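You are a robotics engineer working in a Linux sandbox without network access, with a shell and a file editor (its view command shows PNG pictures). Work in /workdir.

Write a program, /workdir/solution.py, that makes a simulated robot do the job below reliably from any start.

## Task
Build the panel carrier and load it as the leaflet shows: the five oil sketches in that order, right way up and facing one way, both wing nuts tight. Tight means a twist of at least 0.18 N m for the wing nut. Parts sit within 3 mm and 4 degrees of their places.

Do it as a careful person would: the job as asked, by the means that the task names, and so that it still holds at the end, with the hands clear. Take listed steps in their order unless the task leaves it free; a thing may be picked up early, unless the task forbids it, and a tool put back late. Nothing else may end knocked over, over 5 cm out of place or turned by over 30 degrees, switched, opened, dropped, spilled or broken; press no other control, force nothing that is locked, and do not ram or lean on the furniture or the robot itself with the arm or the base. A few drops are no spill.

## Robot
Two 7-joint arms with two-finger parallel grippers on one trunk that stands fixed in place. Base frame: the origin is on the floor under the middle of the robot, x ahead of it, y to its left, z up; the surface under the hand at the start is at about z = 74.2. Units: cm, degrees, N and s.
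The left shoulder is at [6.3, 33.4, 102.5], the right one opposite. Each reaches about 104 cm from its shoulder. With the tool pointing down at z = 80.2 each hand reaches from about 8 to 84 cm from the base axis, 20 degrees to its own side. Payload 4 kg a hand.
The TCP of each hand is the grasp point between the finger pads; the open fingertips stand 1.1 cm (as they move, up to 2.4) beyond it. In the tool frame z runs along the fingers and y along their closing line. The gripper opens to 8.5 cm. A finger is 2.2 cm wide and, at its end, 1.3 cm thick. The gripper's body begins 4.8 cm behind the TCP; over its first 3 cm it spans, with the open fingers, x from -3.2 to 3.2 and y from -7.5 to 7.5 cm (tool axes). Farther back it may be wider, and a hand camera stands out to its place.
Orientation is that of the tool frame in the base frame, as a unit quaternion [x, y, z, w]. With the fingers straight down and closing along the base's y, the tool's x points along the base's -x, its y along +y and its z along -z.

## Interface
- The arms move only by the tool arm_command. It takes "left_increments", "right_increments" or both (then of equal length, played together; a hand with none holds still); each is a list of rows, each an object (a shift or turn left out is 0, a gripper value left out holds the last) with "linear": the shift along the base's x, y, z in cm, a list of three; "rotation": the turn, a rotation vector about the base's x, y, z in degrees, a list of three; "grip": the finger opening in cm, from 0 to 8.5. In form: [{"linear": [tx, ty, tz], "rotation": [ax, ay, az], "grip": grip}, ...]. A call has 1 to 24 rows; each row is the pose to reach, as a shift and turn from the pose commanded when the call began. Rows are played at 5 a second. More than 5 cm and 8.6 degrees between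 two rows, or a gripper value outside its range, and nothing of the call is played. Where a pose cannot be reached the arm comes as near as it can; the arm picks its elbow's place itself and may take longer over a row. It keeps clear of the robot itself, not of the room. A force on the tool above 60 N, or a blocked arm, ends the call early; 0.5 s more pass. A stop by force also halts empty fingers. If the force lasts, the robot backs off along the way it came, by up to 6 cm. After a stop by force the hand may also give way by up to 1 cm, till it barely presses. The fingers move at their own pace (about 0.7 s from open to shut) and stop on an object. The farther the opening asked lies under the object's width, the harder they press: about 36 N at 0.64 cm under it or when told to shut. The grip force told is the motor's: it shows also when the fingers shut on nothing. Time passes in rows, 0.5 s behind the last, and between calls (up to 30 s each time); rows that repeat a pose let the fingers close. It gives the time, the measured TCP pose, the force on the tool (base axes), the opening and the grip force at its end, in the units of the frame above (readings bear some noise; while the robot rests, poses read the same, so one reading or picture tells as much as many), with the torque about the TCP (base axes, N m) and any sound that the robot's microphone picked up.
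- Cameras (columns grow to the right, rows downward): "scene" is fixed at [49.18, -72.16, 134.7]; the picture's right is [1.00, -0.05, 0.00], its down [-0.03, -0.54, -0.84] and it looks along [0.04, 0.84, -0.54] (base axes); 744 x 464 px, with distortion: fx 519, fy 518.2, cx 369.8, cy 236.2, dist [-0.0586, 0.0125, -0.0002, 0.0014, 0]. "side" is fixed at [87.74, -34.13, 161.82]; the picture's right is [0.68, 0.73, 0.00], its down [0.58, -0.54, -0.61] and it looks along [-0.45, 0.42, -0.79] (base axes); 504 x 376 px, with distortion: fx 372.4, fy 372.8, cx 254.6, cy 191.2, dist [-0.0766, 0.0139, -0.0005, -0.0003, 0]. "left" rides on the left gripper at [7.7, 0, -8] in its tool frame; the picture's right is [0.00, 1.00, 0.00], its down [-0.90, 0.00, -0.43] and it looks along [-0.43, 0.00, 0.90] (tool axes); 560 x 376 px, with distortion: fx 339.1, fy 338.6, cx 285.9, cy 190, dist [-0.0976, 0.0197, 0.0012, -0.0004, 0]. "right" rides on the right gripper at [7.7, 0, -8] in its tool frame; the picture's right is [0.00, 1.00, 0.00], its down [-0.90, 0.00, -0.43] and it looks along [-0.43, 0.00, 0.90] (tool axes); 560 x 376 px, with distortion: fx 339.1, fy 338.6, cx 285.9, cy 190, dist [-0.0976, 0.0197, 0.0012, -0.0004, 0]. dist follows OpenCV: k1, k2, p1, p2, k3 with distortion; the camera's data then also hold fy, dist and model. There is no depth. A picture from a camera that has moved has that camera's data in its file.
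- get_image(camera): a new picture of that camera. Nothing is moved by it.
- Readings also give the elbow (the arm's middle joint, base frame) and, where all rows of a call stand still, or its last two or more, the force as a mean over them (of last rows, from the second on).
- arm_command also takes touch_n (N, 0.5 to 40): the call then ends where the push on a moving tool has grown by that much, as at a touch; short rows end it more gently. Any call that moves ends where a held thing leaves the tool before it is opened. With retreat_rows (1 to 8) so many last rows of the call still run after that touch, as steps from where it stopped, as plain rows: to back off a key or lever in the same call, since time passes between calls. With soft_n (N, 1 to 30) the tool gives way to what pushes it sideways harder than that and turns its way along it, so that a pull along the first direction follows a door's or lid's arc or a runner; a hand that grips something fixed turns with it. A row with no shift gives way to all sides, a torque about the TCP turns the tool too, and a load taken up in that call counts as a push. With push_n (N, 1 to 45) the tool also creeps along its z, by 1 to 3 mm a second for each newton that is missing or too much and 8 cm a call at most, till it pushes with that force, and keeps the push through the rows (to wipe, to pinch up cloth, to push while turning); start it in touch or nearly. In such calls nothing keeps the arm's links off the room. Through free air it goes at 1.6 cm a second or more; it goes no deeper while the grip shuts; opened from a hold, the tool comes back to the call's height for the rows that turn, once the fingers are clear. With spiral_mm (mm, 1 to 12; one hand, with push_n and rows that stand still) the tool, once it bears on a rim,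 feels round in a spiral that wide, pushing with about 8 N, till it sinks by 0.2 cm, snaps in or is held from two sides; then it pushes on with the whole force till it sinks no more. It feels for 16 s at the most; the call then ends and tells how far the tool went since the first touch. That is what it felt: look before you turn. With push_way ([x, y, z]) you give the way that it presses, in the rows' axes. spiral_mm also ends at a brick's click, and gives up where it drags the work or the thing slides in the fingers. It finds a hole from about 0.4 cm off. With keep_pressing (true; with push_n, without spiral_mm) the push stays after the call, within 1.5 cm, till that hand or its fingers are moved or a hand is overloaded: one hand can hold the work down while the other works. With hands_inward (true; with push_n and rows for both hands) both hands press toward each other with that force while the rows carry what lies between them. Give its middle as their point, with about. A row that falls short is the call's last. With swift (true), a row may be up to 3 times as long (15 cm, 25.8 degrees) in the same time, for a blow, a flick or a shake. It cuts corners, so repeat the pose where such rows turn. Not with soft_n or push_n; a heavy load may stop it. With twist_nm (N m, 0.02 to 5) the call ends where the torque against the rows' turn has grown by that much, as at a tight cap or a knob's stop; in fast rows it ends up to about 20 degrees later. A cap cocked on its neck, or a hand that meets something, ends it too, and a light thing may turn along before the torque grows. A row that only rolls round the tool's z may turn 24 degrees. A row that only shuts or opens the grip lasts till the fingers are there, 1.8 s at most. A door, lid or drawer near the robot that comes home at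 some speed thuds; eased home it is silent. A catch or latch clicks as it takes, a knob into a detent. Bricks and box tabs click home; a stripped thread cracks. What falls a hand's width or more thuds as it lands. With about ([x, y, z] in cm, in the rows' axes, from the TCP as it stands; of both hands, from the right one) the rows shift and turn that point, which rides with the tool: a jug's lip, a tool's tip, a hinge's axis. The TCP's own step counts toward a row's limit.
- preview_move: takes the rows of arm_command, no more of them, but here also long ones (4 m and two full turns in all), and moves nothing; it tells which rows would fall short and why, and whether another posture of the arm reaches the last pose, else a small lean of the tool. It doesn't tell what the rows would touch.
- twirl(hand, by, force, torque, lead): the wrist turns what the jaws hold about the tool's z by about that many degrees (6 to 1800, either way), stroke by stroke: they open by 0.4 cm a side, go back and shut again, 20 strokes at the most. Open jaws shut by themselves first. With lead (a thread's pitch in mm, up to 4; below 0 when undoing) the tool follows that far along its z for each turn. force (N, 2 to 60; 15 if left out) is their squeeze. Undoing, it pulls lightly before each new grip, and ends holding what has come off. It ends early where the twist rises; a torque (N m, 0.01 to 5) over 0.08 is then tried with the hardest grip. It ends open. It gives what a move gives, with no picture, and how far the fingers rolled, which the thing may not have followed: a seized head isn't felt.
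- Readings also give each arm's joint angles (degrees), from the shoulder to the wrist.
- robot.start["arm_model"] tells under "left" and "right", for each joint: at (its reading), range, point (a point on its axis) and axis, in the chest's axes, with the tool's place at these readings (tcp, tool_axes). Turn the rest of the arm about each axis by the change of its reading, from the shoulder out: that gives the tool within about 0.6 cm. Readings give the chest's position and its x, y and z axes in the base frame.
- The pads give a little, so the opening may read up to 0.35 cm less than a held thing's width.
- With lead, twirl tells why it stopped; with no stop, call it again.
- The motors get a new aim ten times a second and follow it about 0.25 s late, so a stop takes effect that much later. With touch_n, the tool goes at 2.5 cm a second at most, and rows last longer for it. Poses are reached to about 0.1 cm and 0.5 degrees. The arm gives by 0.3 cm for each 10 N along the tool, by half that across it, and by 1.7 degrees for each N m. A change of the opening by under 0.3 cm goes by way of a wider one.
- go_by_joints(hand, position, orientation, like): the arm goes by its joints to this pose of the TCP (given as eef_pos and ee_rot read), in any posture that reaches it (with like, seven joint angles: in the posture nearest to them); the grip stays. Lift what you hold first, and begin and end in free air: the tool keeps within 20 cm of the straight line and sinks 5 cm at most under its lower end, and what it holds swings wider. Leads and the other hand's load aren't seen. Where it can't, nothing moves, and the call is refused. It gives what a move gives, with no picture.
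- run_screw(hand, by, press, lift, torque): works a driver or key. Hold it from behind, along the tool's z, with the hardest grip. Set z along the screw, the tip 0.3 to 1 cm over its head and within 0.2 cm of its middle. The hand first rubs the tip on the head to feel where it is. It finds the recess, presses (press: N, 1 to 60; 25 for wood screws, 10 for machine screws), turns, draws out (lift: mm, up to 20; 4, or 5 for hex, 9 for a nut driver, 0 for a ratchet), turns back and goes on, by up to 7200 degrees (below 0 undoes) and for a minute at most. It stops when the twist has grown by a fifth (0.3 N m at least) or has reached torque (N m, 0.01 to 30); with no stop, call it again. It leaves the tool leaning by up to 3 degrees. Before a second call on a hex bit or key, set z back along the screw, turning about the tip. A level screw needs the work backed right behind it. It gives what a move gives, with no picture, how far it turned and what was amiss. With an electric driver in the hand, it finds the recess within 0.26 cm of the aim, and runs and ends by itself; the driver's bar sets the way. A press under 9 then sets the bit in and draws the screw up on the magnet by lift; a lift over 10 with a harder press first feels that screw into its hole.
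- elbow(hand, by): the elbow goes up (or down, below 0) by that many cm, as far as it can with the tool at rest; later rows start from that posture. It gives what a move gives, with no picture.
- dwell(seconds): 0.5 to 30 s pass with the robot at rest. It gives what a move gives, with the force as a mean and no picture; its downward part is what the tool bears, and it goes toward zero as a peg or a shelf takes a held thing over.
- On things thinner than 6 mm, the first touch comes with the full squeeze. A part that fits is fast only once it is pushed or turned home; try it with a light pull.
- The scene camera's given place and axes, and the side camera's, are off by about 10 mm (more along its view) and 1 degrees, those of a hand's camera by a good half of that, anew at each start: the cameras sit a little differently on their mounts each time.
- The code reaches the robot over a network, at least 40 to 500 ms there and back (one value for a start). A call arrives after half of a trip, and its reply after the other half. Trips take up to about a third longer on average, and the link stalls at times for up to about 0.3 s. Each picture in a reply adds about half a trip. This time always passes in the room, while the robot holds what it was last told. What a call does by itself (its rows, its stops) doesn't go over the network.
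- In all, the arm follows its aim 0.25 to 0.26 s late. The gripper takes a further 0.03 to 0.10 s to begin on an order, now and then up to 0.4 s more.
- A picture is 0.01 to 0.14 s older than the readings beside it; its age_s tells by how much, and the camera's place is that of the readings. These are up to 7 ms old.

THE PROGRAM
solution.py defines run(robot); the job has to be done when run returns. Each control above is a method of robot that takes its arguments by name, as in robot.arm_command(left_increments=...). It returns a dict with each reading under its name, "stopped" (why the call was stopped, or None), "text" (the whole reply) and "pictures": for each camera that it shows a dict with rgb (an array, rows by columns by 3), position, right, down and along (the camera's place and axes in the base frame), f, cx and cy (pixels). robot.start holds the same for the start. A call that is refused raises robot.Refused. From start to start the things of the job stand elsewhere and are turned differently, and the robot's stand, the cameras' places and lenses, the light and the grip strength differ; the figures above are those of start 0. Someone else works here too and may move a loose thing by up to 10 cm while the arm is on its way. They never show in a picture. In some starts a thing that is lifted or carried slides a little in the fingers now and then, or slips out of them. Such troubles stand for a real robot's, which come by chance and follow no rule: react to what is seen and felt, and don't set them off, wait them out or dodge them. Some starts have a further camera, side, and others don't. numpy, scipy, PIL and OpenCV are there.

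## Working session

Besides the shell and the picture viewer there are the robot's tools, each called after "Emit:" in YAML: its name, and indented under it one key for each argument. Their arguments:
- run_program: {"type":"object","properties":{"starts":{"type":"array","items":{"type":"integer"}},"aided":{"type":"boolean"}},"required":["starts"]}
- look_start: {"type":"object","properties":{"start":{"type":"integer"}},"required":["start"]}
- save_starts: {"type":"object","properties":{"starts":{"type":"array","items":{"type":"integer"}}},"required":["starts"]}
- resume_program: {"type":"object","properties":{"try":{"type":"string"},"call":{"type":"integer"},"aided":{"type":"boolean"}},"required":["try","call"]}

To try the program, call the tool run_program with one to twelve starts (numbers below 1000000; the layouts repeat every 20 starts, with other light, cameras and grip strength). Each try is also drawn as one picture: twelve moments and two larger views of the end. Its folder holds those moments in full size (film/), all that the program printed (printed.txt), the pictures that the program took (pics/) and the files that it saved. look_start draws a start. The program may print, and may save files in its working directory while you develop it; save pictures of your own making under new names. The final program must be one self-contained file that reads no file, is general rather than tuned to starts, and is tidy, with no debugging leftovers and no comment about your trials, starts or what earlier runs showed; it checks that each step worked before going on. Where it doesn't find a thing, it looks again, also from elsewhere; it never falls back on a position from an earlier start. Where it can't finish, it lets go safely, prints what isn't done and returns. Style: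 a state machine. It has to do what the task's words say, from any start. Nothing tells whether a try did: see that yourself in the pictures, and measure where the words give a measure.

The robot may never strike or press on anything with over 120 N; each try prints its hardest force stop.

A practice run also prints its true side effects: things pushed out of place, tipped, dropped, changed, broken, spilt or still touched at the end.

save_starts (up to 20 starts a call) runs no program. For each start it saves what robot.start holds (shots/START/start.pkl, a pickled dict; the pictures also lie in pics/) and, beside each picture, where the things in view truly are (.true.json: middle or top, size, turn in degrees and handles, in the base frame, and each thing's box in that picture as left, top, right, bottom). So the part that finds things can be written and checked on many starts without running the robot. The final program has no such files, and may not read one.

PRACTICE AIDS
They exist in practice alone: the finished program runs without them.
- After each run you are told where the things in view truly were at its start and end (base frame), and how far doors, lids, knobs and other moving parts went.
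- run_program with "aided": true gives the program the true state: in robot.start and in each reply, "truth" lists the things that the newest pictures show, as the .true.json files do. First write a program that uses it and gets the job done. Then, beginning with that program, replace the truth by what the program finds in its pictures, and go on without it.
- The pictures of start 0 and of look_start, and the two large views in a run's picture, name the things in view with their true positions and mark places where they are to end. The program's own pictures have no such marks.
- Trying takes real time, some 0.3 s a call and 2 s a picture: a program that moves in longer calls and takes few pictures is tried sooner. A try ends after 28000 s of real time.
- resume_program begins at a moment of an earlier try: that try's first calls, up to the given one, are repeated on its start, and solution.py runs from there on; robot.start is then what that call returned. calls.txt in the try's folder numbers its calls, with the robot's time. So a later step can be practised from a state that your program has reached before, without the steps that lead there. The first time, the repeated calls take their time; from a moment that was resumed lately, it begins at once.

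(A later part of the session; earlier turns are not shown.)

```bash
cd /workdir; cat src/f_plan.py
```

```text
# ---------------------------------------------------------------- choosing a hand and a grasp

STROKE_START, LIFT, BACK_OFF = 280.0, 8.0, 6.0


class Grip:
    """One way to hold a kind of part.

    width: between the pads; opening: to come down with; grasps: tool poses in the part's frame, each with a cost;
    looks: level shifts of the tool, in its own axes, that show the seat well.
    """

    def __init__(self, width, opening, grasps, looks=((-4, 0), (0, 0))):
        self.width, self.opening, self.looks = width, opening, looks
        self.grasps = [(tips @ pose(-fingertip(width) * UP), cost) for tips, cost in grasps]
        self.hand_shape = Shape(hand_solids(opening), spacing=0.7)


def from_above(tips, middle, pitches=(0,), yaws=(0, 180)):
    """Poses of the fingertips over a part's centre of mass.

    tips: their least height over its foot; middle: the height at which the pads bear; pitches, yaws: turns of the
    hand about its closing line and about the vertical, the best pitch first.
    """
    for pitch, yaw in itertools.product(pitches, yaws):
        tool = pointing_down(middle * UP, yaw, pitch)
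        yield tool @ pose((middle - tips - 1.1 * abs(tool[2, 0])) / -tool[2, 2] * UP), abs(pitch - pitches[0]) / 5


def from_aside(point, yaw, pitches, beyond, aside=0.0, mirrors=(np.eye(4),)):
    """Poses of the fingertips a length beyond and beside a point of a part, and beyond its mirror images."""
    for pitch, mirror, half, roll in itertools.product(pitches, mirrors, *[(np.eye(4), HALF_TURN)] * 2):
        yield mirror @ half @ pointing_down(point, yaw, pitch) @ pose((aside, 0, beyond)) @ roll, 6.0


# The first grip of each kind is the one for fitting; the others only serve to fetch a part from an awkward place.
GRIPS = {
    BOARD: [Grip(2.4, 4.2, from_above(7.4, 9.1, (0, 15, -10)), looks=((-7, 0), (0, 0))),
            Grip(2.4, 4.2, from_above(7.4, 9.1, (30, -25))),
            Grip(2.4, 4.2, from_aside((-3.7, 0, 9.0), 0, (30, 45, 60), 1.5, mirrors=(np.eye(4), FLIP)))],
    SKETCH: [Grip(0.4, 2.2, from_above(6.6, 8.3, (5, 15, 25, -12)), looks=((-5, 4), (-2, 0)))],
    HANDLE: [Grip(0.9, 3.0, from_above(1.9, GRIP_Z, (-15, -25, 0)), looks=((-2, 4), (0, 0))),
             Grip(0.9, 3.0, from_above(2.4, GRIP_Z, (20, 35, -35))),
             Grip(0.9, 2.4, from_aside((4.5, 0, 2.5), 90, (60, -60, 88, -88), 0.45))],
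    NUT: [Grip(0.4, 2.2, from_above(1.15, 1.7)),
          Grip(0.4, 2.2, from_above(1.1, 1.7, (15, -15, 30, -30))),
          Grip(3.72, 5.2, from_above(0.3, 1.58, (0, 15, -15, 30, -30, 45, -45), yaws=(90, 270))),
          Grip(0.4, 4.2, from_above(1.1, 1.7, (15, -15, 30, -30), yaws=(35, 145, 215, 325))),
          Grip(3.72, 5.2, from_aside((0, 0, 1.58), 90, (70, 88, 94), 0.22, 0.7))],
}


def strain(hand, tool):
    """How ill a pose suits an arm; infinite where the arm cannot take it."""
    stretch, twist = hand.stretch(tool), abs(hand.twist(tool) - 180)
    if not LEAST_REACH < stretch < FULL_REACH or twist > 162 or apply(tool, -WRIST_BACK * UP)[0] < 15:
        return math.inf
    bend, roll = hand.wrist_angles(tool)
    if bend > 112 or roll > 165:
        return math.inf
    return max(0, stretch - 62) ** 2 / 25 + max(0, 38 - stretch) ** 2 / 25 + (twist / 130) ** 4


def cramp(scene, hand_shape, tools, *left_out):
    """How little room a hand has at some poses; infinite where it has none."""
    room = math.inf
    for tool in tools:
        room = min(room, scene.room(hand_shape, tool, *left_out))
        if room < 0.2:
            return math.inf
    return 30 * max(0.0, 1.0 - room)


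def corridor(tool, slanting):
    """Poses on the way to a tool pose: straight down to it, or down and then along its axis."""
    if not slanting:
        return [lifted(tool, height) for height in (0, 3, 6, 10)]
    return [lifted(tool @ pose(-back * UP), height) for back, height in ((0, 0), (3, 0), (BACK_OFF, 0), (BACK_OFF, 7))]


class Transfer:
    """Taking a part with a hand and a grasp (a pose in the part's frame) to a seat in a host's frame."""

    def __init__(self, part, hand, grip, grasp, host, seat):
        self.part, self.hand, self.grip, self.grasp, self.host, self.seat = part, hand, grip, grasp, host, seat
        self.cost, self.failures, self.full_overlap = 0.0, 0, self.overlap()

    @property
    def fitting(self):
        return self.host.shape is BASE

    @property
    def slanting(self):
        """Whether the hand comes along its own axis, and not straight down."""
        return self.part.astray or not self.fitting

    @property
    def entry(self):
        """How far over its seat the part first meets what guides it."""
        if not self.fitting:
            return STAND.high[2] - SLOT_Z if self.part.colour else 0.0
        return (HOUSING_Z + BOARD_TOP if self.part.colour else ROD_TOP) - self.seat[2, 3]

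    def take(self, back=0.0):
        """The tool's pose for taking the part, a length back on its way there."""
        tool = self.part.pose @ self.grasp
        return tool @ pose(-back * UP) if self.slanting else lifted(tool, back)

    def put(self, height=0.0):
        """The tool's pose with the part in its seat, raised by a height."""
        return lifted(self.host.pose @ self.seat @ self.grasp, height)

    def held_pose(self):
        return self.hand.tool @ inverse(self.grasp)

    def misfit(self):
        """The held part's pose in the frame of its seat."""
        return inverse(self.host.pose @ self.seat) @ self.held_pose()

    def pads(self):
        """The point between the pads, in the part's frame."""
        return apply(self.grasp, (0, 0, 1.0))

    def slid(self, drop, angle):
        """The grasp after the part has slid down by a length and turned between the pads, about its y axis."""
        return pose(self.pads() + drop * UP, (0, -angle, 0)) @ pose(-self.pads()) @ self.grasp

    def leading_end(self):
        """The end of the part (1 or -1 along its x) that lies under the camera."""
        return np.sign(apply(self.grasp, CAMERA_MOUNT[:3, 3])[0])

    def overlap(self):
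        """How far the fingers reach down over the part's top."""
        tips = apply(self.grasp, [(x, 0, fingertip(self.grip.width)) for x in (-1.1, 1.1)])
        return self.part.shape.high[2] - tips[:, 2].min()

    def take_cost(self, scene):
        hand, tool, shape = self.hand, self.take(), self.grip.hand_shape
        cost = max(strain(hand, lifted(tool, height)) for height in (0, LIFT))
        if self.slanting:
            cost = max(cost, strain(hand, self.take(BACK_OFF)))
        if cost == math.inf or apply(tool, shape.corners)[:, 2].min() < scene.table_z + 0.15:
            return math.inf
        cost += 15 * sum(np.abs(tool - failed).max() < 0.25 for failed in scene.failed_takes)
        return cost + cramp(scene, shape, corridor(tool, self.slanting), self.part)

    def put_strain(self):
        cost = strain(self.hand, self.put(self.entry + 0.8))
        if not self.fitting:
            cost = max(cost, strain(self.hand, corridor(self.put(), True)[-1]))
        elif self.part.shape is NUT:
            cost += abs(self.hand.twist(self.put()) - STROKE_START) / 10
        return cost

    def put_cost(self, scene):
        cost = self.put_strain()
        if cost == math.inf:
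            return cost
        tools = corridor(self.put(), not self.fitting)
        return cost + cramp(scene, self.grip.hand_shape, tools, self.part, *scene.parts_of(self.host))


def plan(scene, hands, part, seats):
    """The easiest transfer of a part to one of some seats in the carrier, or None."""
    options, grip = [], GRIPS[part.shape][0]
    for hand, (grasp, cost) in itertools.product(hands, grip.grasps):
        best = min((Transfer(part, hand, grip, grasp, scene.base, seat) for seat in seats), key=Transfer.put_strain)
        best.cost = cost + best.put_cost(scene)
        if best.cost < math.inf:
            best.cost += best.take_cost(scene)
        options.append(best)
    return cheapest(options)


def cheapest(options):
    return min((option for option in options if option and option.cost < math.inf), key=lambda option: option.cost,
               default=None)


def next_parts(scene):
    """The parts of the leaflet's first step that is not done."""
    steps = [scene.boards, *([scene.sketches[colour]] for colour in scene.order), [scene.handle], scene.nuts]
    return next(filter(None, ([part for part in step if part not in scene.carrier] for step in steps)), [])


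def free_seats(scene, part):
    """The places in the carrier that are open to a part, each as a list of poses that are equally right."""
    if part.shape is BOARD:
        seats = [[upright((side * (ROD_X + BORE_Y), 0, HOUSING_Z), side * 90)] for side in (-1, 1)]
    elif part.shape is NUT:
        seats = [[upright((side * ROD_X, 0, NUT_SEAT_Z), yaw) for yaw in range(0, 360, 10)] for side in (-1, 1)]
    elif part.shape is HANDLE:
        seats = [[upright((0, 0, HOUSING_Z + BOARD_TOP), yaw) for yaw in (0, 180)]]
    else:
        seats = [[pose((0, (2 - scene.order.index(part.colour)) * GROOVE_PITCH, DECK_Z))]]
    filled = [other.pose for other in scene.carrier if other.shape is part.shape]
    return [poses for poses in seats if all(distance(scene.base.pose @ poses[0], place) > 1 for place in filled)]


def plan_fitting(scene, hands, parts):
    """The transfer of one of these like parts into the carrier that leaves the other one easy too, or None."""
    pairings = [[plan(scene, hands, part, seats) for part, seats in zip(parts, order)]
                for order in itertools.permutations(free_seats(scene, parts[0]))]
    return cheapest(min(pairings, key=lambda pairing: sum(option.cost if option else 1000 for option in pairing)))


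# ---------------------------------------------------------------- getting a part out of an awkward place

def footing(shape, grip, grasp):
    """How a part so held is set down on a spot: upright, or tipped so little that it rights itself. Else None."""
    start = FLIP if shape is BOARD and grasp[2, 3] < shape.middle[2] else np.eye(4)
    back = -(start @ grasp)[:3, 2]
    for tip in range(0, 1 if shape is BOARD else 31, 2):
        place = pose(turn=tip * unit(np.cross(back, UP))) @ start
        place = lifted(place, -apply(place, shape.corners)[:, 2].min())
        if angle_between(back, UP) - tip < 69 and apply(place @ grasp, grip.hand_shape.corners)[:, 2].min() > -0.1:
            return place
    return None


def fetchings(scene, hands, part):
    """The easiest ways to take a part and to stand it up, as transfers whose seat is their footing."""
    options = []
    for grip in GRIPS[part.shape]:
        for hand, (grasp, cost) in itertools.product(hands, grip.grasps):
            option = Transfer(part, hand, grip, grasp, scene.table, footing(part.shape, grip, grasp))
            option.cost = math.inf if option.seat is None else cost + option.take_cost(scene)
            options.append(option)
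    return sorted((option for option in options if option.cost < math.inf), key=lambda option: option.cost)[:6]


def free_spots(scene, part):
    """Upright poses on the table with room round the part, the nearest first."""
    terrain = Terrain(scene, part)
    roomy = (terrain.room > part.shape.radius + 2) & (terrain.inset > part.shape.radius + 3)
    points = terrain.plan.points(scene.table_z)[::4, ::4][roomy[::4, ::4]]
    for point in sorted(points, key=lambda point: np.linalg.norm(point - part.middle)):
        for yaw in range(0, 360, 30):
            yield upright(point, yaw)


def plan_relay(scene, hands, part):
    """A transfer of the part to a spot on the table from which it can be fitted, or None."""
    ways = fetchings(scene, hands, part)
    for spot in itertools.islice(free_spots(scene, part), 1500 if ways else 0):
        relays = [Transfer(part, way.hand, way.grip, way.grasp, scene.table, spot @ way.seat) for way in ways]
        for relay, way in zip(relays, ways):
            relay.cost = way.cost + relay.put_cost(scene)
        relay = cheapest(relays)
        if relay and relay.cost < ways[0].cost + 12:
            with scene.supposing(part, spot, astray=False):
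                onward = plan_fitting(scene, hands, [part])
            if onward and onward.cost < 15:
                return relay
    return None


SHUT_HAND = Shape(hand_solids(0.0), spacing=0.7)
HOIST_LEAN = 15.0


class Hoist:
    """Standing a flat board up between the backs of both hands' shut fingers, which turn with it.

    frame: level, in the board's middle, with x toward the left hand; turn: 90 or -90 about that x;
    share: how much of the turn the hands make before they point straight down.
    """

    def __init__(self, scene, hands, board, frame, turn, share):
        self.board, self.frame, self.turn, self.cost, self.grasps = board, frame, turn, 0.0, []
        for hand in hands:
            options = [self._grasp(hand.side, yaw, -turn * share) for yaw in (90, 270)]
            costs = [sum(strain(hand, place @ grasp) for place in self.poses(5)) / 5
                     if apply(frame @ grasp, SHUT_HAND.corners)[:, 2].min() > scene.table_z + 0.1 else math.inf
                     for grasp in options]
            self.grasps.append(options[np.argmin(costs)])
            self.cost += min(costs)
        for hand, grasp in zip(hands, self.grasps):
            if self.cost < math.inf:
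                first, *middle, last = [place @ grasp for place in self.poses(5)]
                ends = [pose(hand.side * frame[:3, 0]) @ tool for tool in (first, last)]
                self.cost += cramp(scene, SHUT_HAND, ends + middle, board)

    @staticmethod
    def _grasp(side, yaw, tilt):
        tool = pose(turn=(tilt, 0, 0)) @ pose(turn=(0, side * HOIST_LEAN, 0)) @ pointing_down((0, 0, 0), yaw)
        backs = apply(tool, [(0, y, fingertip(0)) for y in (-1.35, 1.35)])
        return pose((side * BOARD.high[0], 0, 0.3) - backs[np.argmin(side * backs[:, 0])]) @ tool

    def poses(self, count, clearance=0.0):
        """The frame's poses during the turn, with the board's lowest edge that far over the table."""
        depth, half = BOARD.high[1], BOARD_TOP / 2
        return [lifted(self.frame, clearance + half * abs(math.sin(angle)) + depth * (math.cos(angle) - 1))
                @ pose(turn=(math.degrees(angle), 0, 0)) for angle in np.linspace(0, math.radians(self.turn), count)]


def plan_hoist(scene, hands, board):
    """The easiest hoist of a board that lies flat on the table, or None."""
    across = board.pose[:3, 0] * np.sign(board.pose[1, 0])
    if board.shape is not BOARD or board.middle[2] > scene.table_z + BOARD.high[1] + 0.15 or across[1] < 0.5:
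        return None
    frame = upright(board.middle, math.degrees(math.atan2(across[1], across[0])))
    return cheapest(Hoist(scene, hands, board, frame, turn, share) for turn in (90, -90) for share in (0.5, 0.4))


class Drag:
    """Sliding a part over the table under a hand's fingertips. tools: where they touch it, and their way from there."""

    def __init__(self, part, hand, opening, tools, goal):
        self.part, self.hand, self.opening, self.tools, self.goal = part, hand, opening, tools, goal


def pressings(scene, hands, part, opening):
    """The ways to set a hand's fingertips on top of a part, as (hand, tool), the easiest first."""
    plan = Plan(part.middle[:2] - 3, part.middle[:2] + 3.1, 0.25)
    tops = relief(part.shape.at(part.pose), plan.xy, 0)[1]
    best = np.unravel_index(np.argmax(tops - 2 * np.linalg.norm(plan.xy - part.middle[:2], axis=2)), tops.shape)
    shape, tips = Shape(hand_solids(opening), spacing=0.7), np.vstack(fingers(opening)[::3])
    options = []
    for hand, yaw, pitch in itertools.product(hands, range(0, 360, 30), (0, 20, -20, -35)):
        tool = pointing_down((0, 0, 0), yaw, pitch)
        corners = apply(tool, tips)
        tool[:3, 3] = (*plan.xy[best], tops[best]) - corners[corners[:, 2] < corners[:, 2].min() + 0.01].mean(0)
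        slope = abs(tool[:3, 1] @ part.pose[:3, 1]) if opening else 0
        cost = max(strain(hand, lifted(tool, height)) for height in (0, LIFT)) + abs(pitch) / 5 + 20 * slope
        if cost < math.inf:
            options.append((cost + cramp(scene, shape, corridor(tool, False), part), hand, tool))
    return [(hand, tool) for cost, hand, tool in sorted(options, key=lambda option: option[0]) if cost < math.inf]


def plan_drag(scene, hands, part):
    """A drag of the part, by the freest way, to a place where it can be taken or stood up. Else None."""
    opening = 4.0 if part.shape in (BOARD, SKETCH) else 0.0
    terrain, start, flat = Terrain(scene, part), part.middle, settled(part.shape, part.pose, scene.table_z)
    sink = apply(flat, part.shape.middle)[2] - start[2]
    ways = pressings(scene, hands, part, opening)
    for hand, tool in ways[:2] + [way for way in ways if way[0] is not ways[0][0]][:1]:
        toll = sum(terrain.depth(terrain.blocked(solids, start)) for solids in (
            part.shape.at(flat), part.shape.at(part.pose), [apply(tool, solid) for solid in hand_solids(opening)]))
        wrists = terrain.plan.points(start[2]) + (apply(tool, -WRIST_BACK * UP) - start - hand.shoulder)
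        stretch = np.linalg.norm(wrists, axis=2)
        toll += np.maximum(5 - terrain.inset, 0) + np.maximum(np.maximum(stretch - EASY_REACH, NEAR_REACH - stretch), 0)
        roomy = (terrain.room > part.shape.radius + 2) & (terrain.inset > part.shape.radius + 2) & (toll == 0)
        for route in itertools.islice(terrain.routes(start, 1 + 20 * toll, roomy), 60):
            for turn in (0, 30, -30, 60, -60, 90, -90):
                goal, end = (turned(pose((*route[-1], 0)) @ place, (*(start[:2] + route[-1]), 0), turn * UP)
                             for place in (flat, lifted(tool, sink)))
                if strain(hand, end) > 6 or abs(hand.twist(tool) + turn - hand.twist(end)) > 90:
                    continue
                if np.linalg.norm(route[-1]) + abs(turn) / 10 > 2 and is_handy(scene, hands, part, goal):
                    tools = [pose((*shift, 0)) @ tool for shift in route]
                    tools += [turned(tools[-1], apply(goal, part.shape.middle), angle * UP)
                              for angle in np.linspace(0, turn, 1 + abs(turn) // 5)]
                    return Drag(part, hand, opening, tools, goal)
    return None


def is_handy(scene, hands, part, place):
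    """Whether a part at that place could be stood up or taken with ease."""
    with scene.supposing(part, place, astray=True):
        option = plan_hoist(scene, hands, part) or next(iter(fetchings(scene, hands, part)), None)
    return bool(option) and option.cost < 9
```

```bash
cd /workdir; cat src/g_job.py | sed -n 1,380p
```

```text
# ---------------------------------------------------------------- the job

ORDER = ('purple', 'blue', 'green', 'yellow', 'red')
# (point on the table, twist, pitch, distance) for the left hand; the right one takes the mirror image.
SURVEY = [((54, 14), 40, -3, 47), ((44, 30), 100, -25, 44), ((46, 14), 140, 5, 32), ((50, 16), 180, -25, 45),
          ((44, 26), 220, 0, 32), ((46, 6), 260, -25, 44), ((52, 24), 320, -10, 36)]
PARKED = np.array([32.0, 55.0, 110.0])
# Sketches and the handle go in one end first; ENDS is how far their ends lie from their middle.
ENDS = {SKETCH: 7.5, HANDLE: ROD_X}
SWING = 0.26
FINGER_END = 2.1
SOCKET, SOCKET_TIPS, SOCKET_LAG = 1.2, 1.45, 21.0
TIGHT = 0.26
MOST_SETBACKS, MOST_RESCUES = 10, 10


class Setback(Exception):
    """A step did not work out. thing: what has to be looked for again; again: the state to go on with at once."""

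    def __init__(self, reason, thing=None, again=None):
        super().__init__(reason)
        self.thing, self.again = thing, again


class Job:
    """The state machine: each state is a method that returns the name of the next one."""

    def __init__(self, robot):
        self.robot = robot
        self.hands = [Hand(robot, name) for name in ('right', 'left')]
        self.scene = Scene(74.2)
        self.scene.order = ORDER
        self.hand, self.holder, self.transfer = self.hands[0], None, None
        self.tight, self.strokes = [], 0
        self.missing, self.manoeuvre = None, None
        self.setbacks = self.rescues = self.surveys = 0

    def run(self, state='survey'):
        while state:
            try:
                state = getattr(self, state)()
            except (Setback, self.robot.Refused) as trouble:
                print(f'{state}: {trouble}')
                self.note('SETBACK', state, trouble)
                self.missing = getattr(trouble, 'thing', None)
                self.setbacks += 1
                after = {'give_up': 'finish', 'finish': None}
                onward = getattr(trouble, 'again', None) or 'recover'
                state = after.get(state, onward if self.setbacks <= MOST_SETBACKS else 'give_up')

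    # ------------------------------------------------------------ moving about

    @property
    def held(self):
        """The part in the hand that is in use, as a list of one or none."""
        return [self.transfer.part] if self.hand is self.holder else []

    def other(self, hand):
        return self.hands[hand is self.hands[0]]

    def use(self, hand):
        """Gets the other hand out of this one's way."""
        self.park(self.other(hand))
        self.hand = hand

    def park(self, hand):
        position = PARKED * (1, hand.side, 1)
        if np.linalg.norm(hand.tool[:3, 3] - position) > 3:
            self.hand = hand
            self.travel(pointing_down(position, hand.bearing(position) + np.clip(hand.wrist, 90, 270)))

    def load(self):
        """The held part's solids, in the tool's frame."""
        return [apply(inverse(self.transfer.grasp), solid) for part in self.held for solid in part.shape.solids]

    def overhead(self, tool):
        """The pose over this one at which the hand and its load clear everything on the table."""
        scene, corners = self.scene, np.vstack(hand_solids(self.hand.opening) + self.load())
        tops = [apply(thing.pose, thing.shape.corners)[:, 2].max() for thing in scene.others(scene.leaflet, *self.held)]
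        level = max(tops + [scene.table_z + ROD_TOP]) + 2.0 + sum(6.0 if part.astray else 2.0 for part in self.held)
        for _ in range(2):
            tool = self.hand.within_reach(lifted(tool, max(0.0, level - apply(tool, corners)[:, 2].min())))
        return tool

    def go(self, target, **options):
        self.expect_arrival(self.hand.move(target, **options))

    def expect_arrival(self, stopped):
        self.expect_held()
        if stopped:
            raise Setback(f'a move was stopped: {stopped}')

    def gripping(self):
        return -0.3 < self.transfer.hand.opening - self.transfer.grip.width < 0.2

    def expect_held(self):
        if self.held and not self.gripping():
            self.note('LOST', self.transfer.held_pose(), self.hand.opening, self.hand.reading['stopped'])
            part = self.transfer.part
            part.pose, part.astray = self.transfer.held_pose(), True
            raise Setback(f'the {part.name} left the fingers', part)

    def rise(self):
        top = self.overhead(self.hand.tool)
        if top[2, 3] > self.hand.tool[2, 3] + 0.2:
            self.go(top, rest=0)

    def travel(self, target, grip=None):
        """Goes up, across and, feeling for anything in the way, down to a pose."""
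        self.rise()
        self.hand.unwind(165 if self.held else 140)
        top = self.overhead(target)
        high_enough = top[2, 3] < target[2, 3] + 0.2
        stopped = self.hand.move(top, grip=grip, rest=2 if high_enough else 0)
        if stopped == FELL_SHORT:
            self.rise()
            self.hand.unwind(140)
            stopped = self.hand.move(top, grip=grip, rest=2)
        self.expect_arrival(stopped)
        if not high_enough:
            self.go(target, step=1.0, rest=2, touch_n=8)

    # ------------------------------------------------------------ looking

    def look_from(self, target, twist, pitch, span):
        hand = self.hand
        self.travel(self.overhead(hand.viewpoint(target, hand.bearing(target) + twist, pitch, span)))
        return self.view()

    def look_round(self, target):
        """Pictures of a place from four sides, each as slanting as the arm allows."""
        hand, views = self.hand, []
        for twist in sorted((55, 135, 225, 305), reverse=bool(hand.wrist > 180)):
            pitches = [pitch for pitch in (8, 0, -8, -16)
                       if strain(hand, hand.viewpoint(target, hand.bearing(target) + twist, pitch, 36)) < 4]
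            views.append(self.look_from(target, twist, max(pitches, default=-20), 36))
        return views

    def view(self):
        """A picture by the hand in use, in which its load is known to hide things."""
        view = self.hand.view()
        if self.held:
            self.follow_slide(view)
        view.fingers = Solids(view.fingers.solids + self.load())
        return view

    def see_loose(self, part, views):
        fit = (self.scene.fit_resting if part.astray else self.scene.fit_loose)(part, part.pose, views)
        self.note('loose', part.name, inverse(part.pose) @ fit.pose, fit.support, fit.cross_support)
        if fit.support < LEAST_SUPPORT:
            raise Setback(f'the {part.name} is not where it was', part)
        part.pose = fit.pose

    def see_carrier(self, views):
        scene = self.scene
        fit = scene.fit_carrier(scene.base.pose, views, *self.held)
        self.note('carrier', inverse(scene.base.pose) @ fit.pose, fit.support, fit.cross_support)
        if fit.support < LEAST_SUPPORT - 0.08:
            raise Setback('the carrier is not where it was', scene.base)
        scene.move_carrier(fit.pose)

    def fit_held(self, view, freedom, reach, slide=np.eye(4), **options):
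        """Fits the held part, which may have moved about the point between the pads."""
        transfer = self.transfer
        pads = transfer.pads()
        guess = transfer.held_pose() @ pose(pads) @ slide @ pose(-pads)
        return fit_edges(alone(transfer.part.shape), guess, [view], freedom, reach=reach, pivot=pads, **options)

    def measure_held(self):
        """Measures where along its length the part is held."""
        transfer = self.transfer
        fit = self.fit_held(self.hand.view(), (0.1, 0.1, 0.01, 0.1, 0.05, 0.1), 9, colour=transfer.part.colour)
        change = inverse(transfer.held_pose()) @ fit.pose
        self.note('held', change, fit.support, fit.cross_support)
        transfer.grasp = pose((-change[0, 3], 0, 0)) @ transfer.grasp

    def follow_slide(self, view):
        """Sees how far the part has slid down in the fingers. A sketch shows edge on, so its slide has to be felt."""
        transfer, part = self.transfer, self.transfer.part
        if part.colour:
            return
        freedom = (0.01, 0.01, 0.3, 1.0 if part.shape is HANDLE else 0.03, 0.05, 0.03)
        deepest = transfer.overlap() - 0.3
        drops = [0.0, *np.arange(0.35, deepest, 0.35), *np.arange(-0.35, transfer.overlap() - transfer.full_overlap, -0.35)]
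        fits = [self.fit_held(view, freedom, 6, pose(-drop * UP)) for drop in drops]
        fit = max(fits, key=lambda fit: fit.support + fit.cross_support / 2 + 0.05 * (fit is fits[0]))
        drop = transfer.held_pose()[2, 3] - fit.pose[2, 3]
        self.note('slide', inverse(transfer.held_pose()) @ fit.pose, fit.support, fit.cross_support)
        if fit.support < 0.25:
            raise Setback(f'the {part.name} has moved in the fingers', again='put_back')
        transfer.grasp = inverse(fit.pose if abs(drop) > 0.2 else lifted(fit.pose, drop)) @ self.hand.tool

    # ------------------------------------------------------------ states: finding things

    def survey(self):
        """Looks over the whole table with both hands, each time from slightly different places."""
        scene, views, heights = self.scene, [], []
        offset = apply(upright((0, 0, 0), 140 * self.surveys), (5 * (self.surveys > 0), 0, 0))
        self.surveys += 1
        for hand in self.hands:
            self.use(hand)
            stops = [((x, y * hand.side, scene.table_z) + offset, 180 + hand.side * (twist - 180), pitch, span)
                     for (x, y), twist, pitch, span in SURVEY]
            stops.sort(key=lambda stop: stop[1], reverse=bool(hand.wrist > 180))
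            own = [self.look_from(*stop) for stop in stops]
            views += own
            if not hand.eye.calibrated:
                result = calibrate(hand.eye, own, scene.table_z)
                self.note('calibration', hand.name, result)
                if not result:
                    raise Setback(f'the {hand.name} camera saw too little of the table')
                heights.append(result[0])
                hand.eye.calibrated = True
        if heights:
            scene.table_z = float(np.mean(heights))
        scene.outline = table_outline(views, scene.table_z)
        if not scene.search_carrier(views):
            raise Setback('the base was not found')
        scene.search_loose([thing for thing in scene.loose() if not thing.astray], views)
        self.note('found', *[(t.name, t.pose) for t in scene.things])
        sketches = [thing for thing in scene.others() if thing.colour]
        for thing in scene.loose():
            if thing.pose is None and thing.colour and sketches:
                thing.pose, thing.lost = sketches[0].pose, True
            elif thing.pose is None or thing.lost:
                if thing is scene.leaflet or not scene.find(thing, views, TABLE):
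                    raise Setback(f'the {thing.name} was not found')
                thing.lost = True
        return 'choose'

    def search(self):
        """Looks round the place where the missing thing was last seen, also at what it may have knocked."""
        scene, thing = self.scene, self.missing
        centre = np.r_[thing.middle[:2], scene.table_z + 4]
        region = centre[:2] - 25, centre[:2] + 25
        if thing is scene.base:
            if not scene.search_carrier(self.look_round(centre), region, *self.held):
                raise Setback('the carrier was not found nearby', thing if self.held else None)
            return 'carry' if self.held else 'choose'
        self.use(min(self.hands, key=lambda hand: np.linalg.norm(hand.shoulder - centre)))
        views = self.look_round(centre)
        scene.review(views, centre)
        if not scene.find(thing, views, region):
            raise Setback(f'the {thing.name} was not found nearby', again='survey')
        thing.lost = thing.astray and np.linalg.norm(thing.middle[:2] - centre[:2]) > 9
        self.note('search', thing.name, thing.pose, thing.middle, 'astray' * thing.astray, 'far' * bool(thing.lost))
        return 'choose'

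    # ------------------------------------------------------------ states: fitting a part

    def choose(self):
        scene = self.scene
        if any(nut in scene.carrier and nut not in self.tight for nut in scene.nuts):
            return 'straddle'
        self.missing = next((thing for thing in scene.loose() if thing.lost), None)
        if self.missing:
            return 'search'
        parts = next_parts(scene)
        if not parts:
            return 'finish'
        if parts[0].colour == ORDER[0]:
            self.choose_front()
        fallen = any(part.astray and not part.colour for part in parts)
        self.transfer = None if fallen else plan_fitting(scene, self.hands, parts)
        return 'pick' if self.transfer else 'rescue'

    def choose_front(self):
        """Either long side of the empty carrier can be its front; takes the one that is easier to load."""
        scene = self.scene
        fronts = [scene.base.pose, scene.base.pose @ HALF_TURN]
        costs = []
        for scene.base.pose in fronts:
            plans = [plan_fitting(scene, self.hands, [sketch]) for sketch in scene.sketches.values()]
            costs.append(sum(option.cost if option else 1000 for option in plans))
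        scene.base.pose = fronts[np.argmin(costs)]

    def pick(self):
        transfer = self.transfer
        hand, part, grip = transfer.hand, transfer.part, transfer.grip
        self.note('transfer', part.name, hand.name, part.pose, transfer.seat, transfer.grasp, transfer.cost)
        self.use(hand)
        over = BACK_OFF if transfer.slanting else transfer.overlap() + 1.5
        in_stand = part.colour and not part.astray
        before = pose(part.pose[:3, :3] @ (0, -9 if in_stand else 0, 0))
        self.travel(hand.within_reach(before @ lifted(transfer.take(over), 7)), grip.opening)
        views = [self.view()]
        self.see_loose(part, views)
        self.note('facing', part.colour and self.scene.facing(part, part.pose, views))
        if in_stand and self.scene.facing(part, part.pose, views) < 0:
            part.pose = part.pose @ HALF_TURN
            raise Setback(f'the {part.name} faces the other way', again='choose')
        self.travel(transfer.take(over))
        views.append(self.view())
        self.see_loose(part, views[1:])
        self.see_loose(part, views)
        self.go(transfer.take(over - 0.8), rest=0)
        blocked = hand.move(transfer.take(), step=0.5, touch_n=4)
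        if not blocked:
            hand.set_grip(0)
        self.note('gripped', blocked, hand.opening, hand.reading[hand.name + '_grasp_force'], inverse(transfer.take()) @ hand.tool)
        if blocked or not self.gripping():
            self.scene.failed_takes.append(transfer.take())
            hand.set_grip(grip.opening)
            hand.move(transfer.take(over), step=1.0, touch_n=8)
            raise Setback(f'the fingers did not get hold of the {part.name}', part)
        self.holder = hand
        # The pads square the part up; only what lies in their plane is kept of the tool's error.
        error = inverse(transfer.take()) @ hand.tool
        transfer.grasp = transfer.grasp @ pose(error[:3, 3] * (1, 0, 1), turn_of(error) * (0, 1, 0))
        if transfer.fitting:
            self.measure_held()
        return 'lift'

    def lift(self):
        """Draws the part straight up from its place, unless something else comes up with it."""
        transfer, hand, start = self.transfer, self.hand, self.hand.tool
        caught = hand.shift(LIFT * UP, step=0.5, rest=0, touch_n=7 if transfer.part.shape is BOARD else 3)
        self.note('lifted', caught, hand.force, hand.reading[hand.name + '_grasp_force'])
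        self.expect_held()
        if caught:
            hand.move(start, step=0.5, touch_n=8)
            hand.set_grip(transfer.grip.opening)
            raise Setback(f'the {transfer.part.name} is caught', transfer.part)
        return 'carry' if transfer.fitting else 'set_down'

    def carry(self):
        """Takes the part over its seat, looking at it and at the carrier from two places."""
        transfer, views = self.transfer, []
        for shift in transfer.grip.looks:
            hover = transfer.put(transfer.entry + max(2.0, transfer.overlap() + 0.4 if transfer.part.colour else 0))
            hover = pose(pointing_down((0, 0, 0), lean_and_yaw(hover)[1])[:3, :2] @ shift) @ hover
            if views:
                self.go(hover, step=1.0, rest=2, touch_n=8)
            else:
                self.travel(self.overhead(hover))
            views.append(self.view())
            self.see_carrier(views)
        return {BOARD: 'thread_board', SKETCH: 'gauge', HANDLE: 'gauge', NUT: 'start_nut'}[transfer.part.shape]

    def gauge(self):
        """Touches a board's top or a rod with each end of the part, to learn how it has slid and turned in the fingers."""
        transfer, hand = self.transfer, self.hand
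        rest_x, rest_y = (ROD_X + BORE_Y, -GROOVE_PITCH / 2) if transfer.part.colour else (ROD_X, 0)
        top = transfer.host.pose @ transfer.seat @ pose((0, rest_y, transfer.entry))
        reach, leading, touches = ENDS[SKETCH], transfer.leading_end(), []

        def heights(values):
            grasp = transfer.slid(*values)
            return [apply(inverse(top) @ tool @ inverse(grasp), corner)[2] for tool, corner in touches]

        drop, doubt = 0.0, transfer.overlap() + 0.8
        for end, step in ((leading, 0.2), (-leading, 0.12)):
            corner = np.array([end * reach, 0, 0])
            tool = top @ pose((end * rest_x, 0, drop), (0, end * 8, 0)) @ pose(-corner) @ transfer.grasp
            self.go(lifted(tool, doubt), touch_n=4)
            touched = hand.move(lifted(tool, -1.9), step=step, touch_n=1.5)
            self.expect_held()
            if not touched:
                raise Setback(f'the {transfer.part.name} hangs askew in the fingers', again='put_back')
            touches.append((hand.tool, corner))
            drop, doubt = heights((0, 0))[0], 1.9
            self.go(lifted(hand.tool, 2), rest=0)
        self.note('gauge', np.array(heights((0, 0))), least_squares(heights, (0, 0)).x)
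        transfer.grasp = transfer.slid(*least_squares(heights, (0, 0)).x)
        self.go(transfer.put(transfer.entry + 1.0))
        self.measure_held()
        return 'insert'

    def line_up(self):
        """Brings the part just over its way in."""
        transfer = self.transfer
        for _ in range(3):
            self.hand.move(transfer.put(transfer.entry + 0.25), touch_n=3)
            error = transfer.misfit()
            self.note('align', error, self.hand.reading['stopped'])
            if np.abs(error[:2, 3]).max() < 0.06 and np.abs(turn_of(error)).max() < 0.4:
                break
```

```bash
cd /workdir; cat src/g_job.py | sed -n 381,720p
```

```text
    def lower(self, by, step, touch):
        """Lowers the held part until it touches. Returns how far it then is over its seat."""
        stopped = self.hand.shift((0, 0, -by), step=step, touch_n=touch)
        self.note('lower', stopped, self.transfer.misfit(), self.hand.force, self.hand.torque)
        self.expect_held()
        return self.transfer.misfit()[2, 3]

    def feel_round(self, push, width):
        self.hand.play([self.hand.tool] * 4, push_n=push, spiral_mm=width, push_way=[0, 0, -1])
        self.note('spiral', self.hand.reading['stopped'], self.transfer.misfit(), self.hand.force)
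        self.expect_held()
        return self.transfer.misfit()[2, 3]

    def thread_board(self):
        """Sets the board's bore on its rod."""
        transfer = self.transfer
        for _ in range(3):
            self.line_up()
            if self.lower(1.2, 0.15, 2) < transfer.entry - 0.5 or self.feel_round(6, 3) < transfer.entry - 0.5:
                return 'seat'
        raise Setback('the board did not go on its rod')

    def insert(self):
        """Eases a part in, one end after the other: each end sinks slowly while it swings to and fro over its way in."""
        transfer, hand = self.transfer, self.hand
        reach, entry = ENDS[transfer.part.shape], transfer.host.pose @ lifted(transfer.seat, transfer.entry)
        inward = -transfer.leading_end()
        corner = pose((-inward * reach, 0, 0))

        def tool(first, second):
            """The first end at this (inward, across, up) from its way in, and the second at this (across, up)."""
            turn = inward * np.degrees([0, first[2] - second[1], second[0] - first[1]]) / (2 * reach)
            return entry @ corner @ pose(np.multiply(first, (inward, 1, 1)), turn) @ inverse(corner) @ transfer.grasp

        share = np.linspace(0, 1, 22)
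        width = SWING * np.minimum(1, 4 * (1 - share))
        along, across, sinking = width * np.sin(10 * np.pi * share), width * np.sin(6 * np.pi * share), 0.1 - 0.65 * share
        if transfer.part.colour:
            # The first corner is kept clear of its groove's floor, and then drawn toward it to free the other.
            first, second = np.full_like(share, 0.28), np.full_like(share, -0.12)
        else:
            first, second = 0.6 * along, 0.3 * along
        stopped = hand.play([tool((first[0], 0, 0.2), (0, 1.2))] * 4, touch_n=4)
        free = hand.force[2]
        for poses in ([tool((x, y, z), (y, z + 1.0)) for x, y, z in zip(first, across, sinking)],
                      [tool((x, 0, -0.65), (y, z)) for x, y, z in zip(second, across, sinking)]):
            stopped = stopped or hand.play(poses + poses[-1:] * 2, touch_n=12)
            self.note('stage', stopped, inverse(entry) @ transfer.held_pose(), hand.force @ entry[:3, :3], hand.torque @ entry[:3, :3], hand.force[2] - free)
            self.expect_held()
            if stopped:
                raise Setback(f'the {transfer.part.name} met something')
            if hand.force[2] - free > 1.8:
                raise Setback(f'an end of the {transfer.part.name} did not go in')
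        return 'seat'

    def seat(self):
        """Slides the part down into its seat; a board that stands on the housing's rim is wiggled in.

        A sketch is let go a little earlier, since only the fingers' ends fit between it and its neighbour.
        """
        transfer, hand = self.transfer, self.hand
        for attempt in range(7 if transfer.part.shape is BOARD else 3):
            height = transfer.misfit()[2, 3]
            if attempt and transfer.part.shape is BOARD and height < 1:
                wiggle = [upright((0, 0.15 * math.sin(4 * angle), 0), (1 + attempt) * math.sin(angle))
                          for angle in np.linspace(0, 2 * np.pi, 22)]
                seat = lifted(transfer.host.pose @ transfer.seat, height)
                hand.play([seat @ step @ transfer.grasp for step in wiggle], push_n=5, push_way=[0, 0, -1])
                self.note('wiggle', hand.reading['stopped'], transfer.misfit(), hand.force)
                self.go(transfer.put(transfer.misfit()[2, 3] + 0.3))
            elif attempt:
                self.go(transfer.put(height + 0.2))
            short = transfer.overlap() - FINGER_END if transfer.part.colour else -0.7
            height = self.lower(transfer.misfit()[2, 3] - short, 0.4, 3.5 + 2 * min(attempt, 2))
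            if height > max(short, 0) + 0.25:
                self.view()
                height = transfer.misfit()[2, 3]
            if height < -0.55 and not transfer.part.colour:
                raise Setback(f'the {transfer.part.name} met no seat', self.scene.base)
            if height < max(short, 0) + 0.25:
                return 'release'
        raise Setback(f'the {transfer.part.name} did not go home')

    def release(self):
        scene, transfer = self.scene, self.transfer
        part = transfer.part
        self.hand.set_grip(0.9 if part.colour else transfer.grip.opening)
        self.holder = None
        part.pose, part.lost = right_way_up(part.shape, transfer.host.pose @ transfer.seat), not transfer.fitting
        if not transfer.fitting:
            self.go(self.hand.tool @ pose(-BACK_OFF * UP), step=1.0)
            return 'choose'
        scene.carrier.append(part)
        self.go(lifted(self.hand.tool, transfer.overlap() + 3), step=1.0, rest=2)
        return 'check'

    def check(self):
        """Sees that the part sits in its seat."""
        scene, part = self.scene, self.transfer.part
        for twist in (None, 130, 230):
            views = [self.look_from(part.pose[:3, 3], twist, -15, 36) if twist else self.view()]
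            fit = fit_edges(alone(part.shape), part.pose, views, IN_CARRIER, scene.others(part), colour=part.colour)
            self.note('check', part.name, inverse(part.pose) @ fit.pose, fit.support, fit.cross_support)
            if fit.support > LEAST_SUPPORT:
                self.setbacks = self.rescues = 0
                self.see_carrier(views)
                return 'choose'
        scene.carrier.remove(part)
        part.astray = True
        raise Setback(f'the {part.name} is not in its seat', part)

    # ------------------------------------------------------------ states: parts that cannot be fitted from where they are

    def rescue(self):
        """Finds a way to get a fallen or ill-placed part to stand where it can be fitted from."""
        scene, hands = self.scene, self.hands
        part = max(next_parts(scene), key=lambda part: (part.astray, part.middle[2]))
        self.rescues += 1
        if self.rescues > MOST_RESCUES:
            return 'give_up'
        self.transfer = None if part.colour else plan_relay(scene, hands, part)
        if self.transfer:
            return 'pick'
        for state, planner in (('hoist', plan_hoist), ('drag', plan_drag)):
            self.manoeuvre = planner(scene, hands, part)
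            if self.manoeuvre:
                return state
        raise Setback(f'no way was found to get at the {part.name}', part)

    def set_down(self):
        """Stands the part on its spot outside the carrier."""
        transfer = self.transfer
        self.travel(transfer.put(transfer.entry + 5))
        self.lower(transfer.misfit()[2, 3] + 1.5, 0.25, 3)
        if transfer.part.colour and not transfer.part.astray:
            self.feel_round(6, 3)
        return 'release'

    def drag(self):
        """Slides the part over the table under the fingertips."""
        drag = self.manoeuvre
        hand, part, first = drag.hand, drag.part, drag.tools[0]
        self.note('drag', part.name, hand.name, first, drag.tools[-1], len(drag.tools))
        self.use(hand)
        self.travel(lifted(first, 3), drag.opening)
        if not hand.move(lifted(first, -0.8), step=0.3, touch_n=3):
            raise Setback(f'the fingers did not meet the {part.name}', part)
        tools = [first] * 4 + drag.tools
        for k in range(0, len(tools), ROWS_PER_CALL):
            level = hand.tool[2, 3] - first[2, 3]
            poses = [lifted(tool, level) for tool in tools[k:k + ROWS_PER_CALL]]
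            stopped = hand.play(poses + poses[-1:], push_n=8, push_way=[0, 0, -1])
            self.note('dragged', stopped, hand.tool, hand.force)
            if stopped not in (None, FELL_SHORT):
                break
        part.pose, part.lost, part.astray = drag.goal, True, True
        self.go(lifted(hand.tool, 3), step=1.0)
        return 'choose'

    def hoist(self):
        """Squeezes a flat board between both hands, turns it upright and stands it on the table."""
        hoist = self.manoeuvre
        board, across = hoist.board, hoist.frame[:3, 0]
        self.note('hoist', hoist.frame, hoist.turn, hoist.cost, *[hoist.frame @ grasp for grasp in hoist.grasps])
        self.use(self.hands[0])
        board.lost = True
        for self.hand, grasp in zip(self.hands, hoist.grasps):
            tool = pose(0.8 * self.hand.side * across) @ hoist.frame @ grasp
            self.travel(lifted(tool, 3), 0)
            self.go(tool, step=0.5, touch_n=4)
        turning = hoist.poses(19, 1.0)
        stopped = self.squeeze([hoist.frame] * 8)
        if not stopped and all(hand.force @ across * hand.side > 2 for hand in self.hands):
            stopped = self.squeeze([lifted(hoist.frame, 0.5)] + turning + turning[-1:])
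            done = abs(turn_of(inverse(hoist.frame) @ self.hands[0].tool @ inverse(hoist.grasps[0]))[0])
            self.squeeze(turning[round(done / 5)::-1] + [hoist.frame] if stopped
                         else [lifted(turning[-1], -depth) for depth in (0.3, 0.6, 0.9, 1.1, 1.1)])
        for self.hand in self.hands:
            self.hand.shift(1.2 * self.hand.side * across, step=0.4)
        self.park(self.hands[0])
        self.hand = self.hands[1]
        return 'choose'

    def squeeze(self, poses):
        """Takes the hoist's frame through some poses, with both hands pressing inward. Returns why it was stopped."""
        right = self.hands[0].tool
        tools = [hand.tool @ inverse(grasp) for hand, grasp in zip(self.hands, self.manoeuvre.grasps)]
        here = pose((tools[1] - tools[0])[:3, 3] / 2) @ tools[0]
        rows = increments(here, poses)
        reading = self.robot.arm_command(left_increments=rows, right_increments=rows, push_n=8, hands_inward=True,
                                         about=(here - right)[:3, 3].tolist())
        for hand in self.hands:
            hand.reading = reading
        self.note('squeeze', reading['stopped'], *[(hand.tool @ inverse(grasp), hand.force) for hand, grasp in zip(self.hands, self.manoeuvre.grasps)])
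        return reading['stopped']

    # ------------------------------------------------------------ states: the wing nuts

    def start_nut(self):
        """Gives the nut its first half turn on the rod, and tries it with a light pull."""
        scene, transfer, hand = self.scene, self.transfer, self.hand
        self.line_up()
        if self.lower(1.1, 0.12, 2) < transfer.entry - 0.6:
            raise Setback('the nut missed the rod', scene.base)
        if self.setbacks:
            self.feel_round(5, 2)
        axis = pose(transfer.held_pose()[:3, 3])
        hand.play([axis @ upright((0, 0, 0), -8 * k) @ inverse(axis) @ hand.tool for k in range(1, 24)],
                  push_n=4, push_way=[0, 0, -1])
        self.note('turned', hand.reading['stopped'], transfer.misfit(), hand.force, hand.torque)
        held = hand.shift((0, 0, 0.8), step=0.1, touch_n=2.5)
        self.note('pull', held, transfer.misfit(), hand.force)
        if not (held and self.gripping()):
            raise Setback('the nut did not take the thread')
        transfer.part.pose = scene.base.pose @ transfer.seat @ upright((0, 0, transfer.entry - 0.15), yaw_of(transfer.misfit()))
        scene.carrier.append(transfer.part)
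        self.holder = None
        self.setbacks = self.rescues = self.strokes = 0
        hand.set_grip(transfer.grip.opening)
        return 'straddle'

    def loose_nut(self):
        return next(nut for nut in self.scene.nuts if nut in self.scene.carrier and nut not in self.tight)

    def socket_pose(self, nut, height=0.0, turn=0.0):
        """The tool's pose with the fingers on both sides of the wings, and room in the wrist for a stroke."""
        tool = lifted(nut.pose, height + SOCKET_TIPS + fingertip(SOCKET)) @ pointing_down((0, 0, 0), turn)
        return tool if 160 < self.hand.twist(tool) <= 340 else tool @ HALF_TURN

    def straddle(self):
        """Looks at the carrier and brings the open fingers down over the nut's wings."""
        hand, nut = self.transfer.hand, self.loose_nut()
        self.use(hand)
        if distance(hand.tool, nut.pose) > 1:
            self.travel(self.socket_pose(nut, 1.5), 2.4)
        else:
            self.go(lifted(hand.tool, 1.6), grip=2.4, rest=0)
            self.go(self.socket_pose(nut, 1.5), rest=2)
        self.see_carrier([self.view()])
        for turn in (0, 60, -60):
            self.go(self.socket_pose(nut, 1.4, turn))
            if not hand.move(self.socket_pose(nut, 0, turn), step=0.35, touch_n=3):
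                hand.set_grip(SOCKET)
                return 'stroke'
            self.go(lifted(hand.tool, 1.0), rest=0)
        raise Setback('the fingers did not get over the wings', self.scene.base)

    def stroke(self):
        """Turns the nut by half a turn, or until it resists."""
        hand, nut = self.hand, self.loose_nut()
        end = max(hand.twist(hand.tool) - 180 - SOCKET_LAG, 40)
        while (left := hand.twist(hand.tool) - end) > 5:
            stopped = hand.roll(-left, 20 if self.strokes < 7 else 9, twist_nm=0.12)
            self.note('stroke', self.strokes, stopped, inverse(nut.pose) @ hand.tool, hand.force, hand.torque, hand.opening)
            if (stopped or abs(hand.torque[2]) > 0.1) and self.tighten():
                self.tight.append(nut)
                break
        self.strokes += 1
        sunk = min(THREAD_PITCH / 2, nut.pose[2, 3] - self.scene.table_z - NUT_SEAT_Z)
        nut.pose = upright(nut.pose[:3, 3] - sunk * UP, lean_and_yaw(hand.tool)[1] + SOCKET_LAG)
        if nut in self.tight:
            self.go(hand.tool, grip=2.4)
            self.go(lifted(hand.tool, 3), step=1.0)
            self.setbacks = 0
            return 'choose'
        if self.strokes > 40:
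            raise Setback('the nut does not come tight')
        if self.strokes % 4 == 0:
            return 'straddle'
        hand.roll(SOCKET_LAG / 3, 8)
        self.go(lifted(hand.tool, 1.4), rest=0)
        hand.roll(hand.twist(self.socket_pose(nut)) - hand.twist(hand.tool), 22)
        self.go(self.socket_pose(nut, 1.3), rest=0)
        return 'straddle' if hand.move(self.socket_pose(nut), step=0.35, touch_n=3) else 'stroke'

    def tighten(self):
        """Turns on in small steps while the nut resists. Returns whether the twist reached the mark twice."""
        hand, twists = self.hand, []
        while hand.twist(hand.tool) > 15:
            step = 1.5 if twists and twists[-1] > TIGHT else 4
            hand.play([hand.tool @ upright((0, 0, 0), step)] * 3)
            twists.append(abs(hand.torque[2]))
            self.note('step', hand.twist(hand.tool), hand.force, hand.torque, hand.opening)
            if len(twists) > 1 and (min(twists[-2:]) > TIGHT or max(twists[-2:]) < 0.08):
                return twists[-1] > TIGHT
        return False

    # ------------------------------------------------------------ states: trouble, and the end

    def back_out(self):
        """Lifts the hand clear: with its part if it still holds one, else with the fingers open."""
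        transfer = self.transfer
        if self.holder and self.gripping():
            self.use(self.holder)
            if transfer.misfit()[2, 3] < transfer.entry + 1 and distance(transfer.held_pose(), transfer.put()) < 4:
                self.hand.shift((0, 0, transfer.entry + 1 - transfer.misfit()[2, 3]), step=0.5, touch_n=12)
        else:
            self.holder = None
            if transfer and self.hand.opening < transfer.grip.opening:
                self.hand.set_grip(transfer.grip.opening)
        self.rise()

    def recover(self):
        """Backs out of whatever went wrong, and has the scene or the held part looked at again."""
        self.back_out()
        if self.missing:
            self.missing.lost = self.missing is not self.scene.base
            return 'search'
        if not self.held:
            return 'survey'
        self.transfer.failures += 1
        return 'carry' if self.transfer.fitting and self.transfer.failures < 3 else 'put_back'

    def put_back(self):
        """Returns the held part to where it was taken, so that it can be gripped afresh."""
        self.back_out()
        if not self.held:
            return 'survey'
        self.transfer.host, self.transfer.seat = self.scene.table, self.transfer.part.pose
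        return 'set_down'

    def give_up(self):
        if self.put_back() == 'set_down':
            self.set_down()
            self.release()
        return 'finish'

    def finish(self):
        scene = self.scene
        undone = [f'{part.name} not fitted' for part in scene.sought if part not in scene.carrier + [scene.leaflet]]
        undone += ['nut not tight' for nut in scene.nuts if nut in scene.carrier and nut not in self.tight]
        print('Not done: ' + ', '.join(undone) if undone else 'The carrier is built and loaded, and both nuts are tight.')
        for hand in sorted(self.hands, key=lambda hand: hand is not self.hand):
            self.park(hand)


def run(robot):
    Job(robot).run()
```

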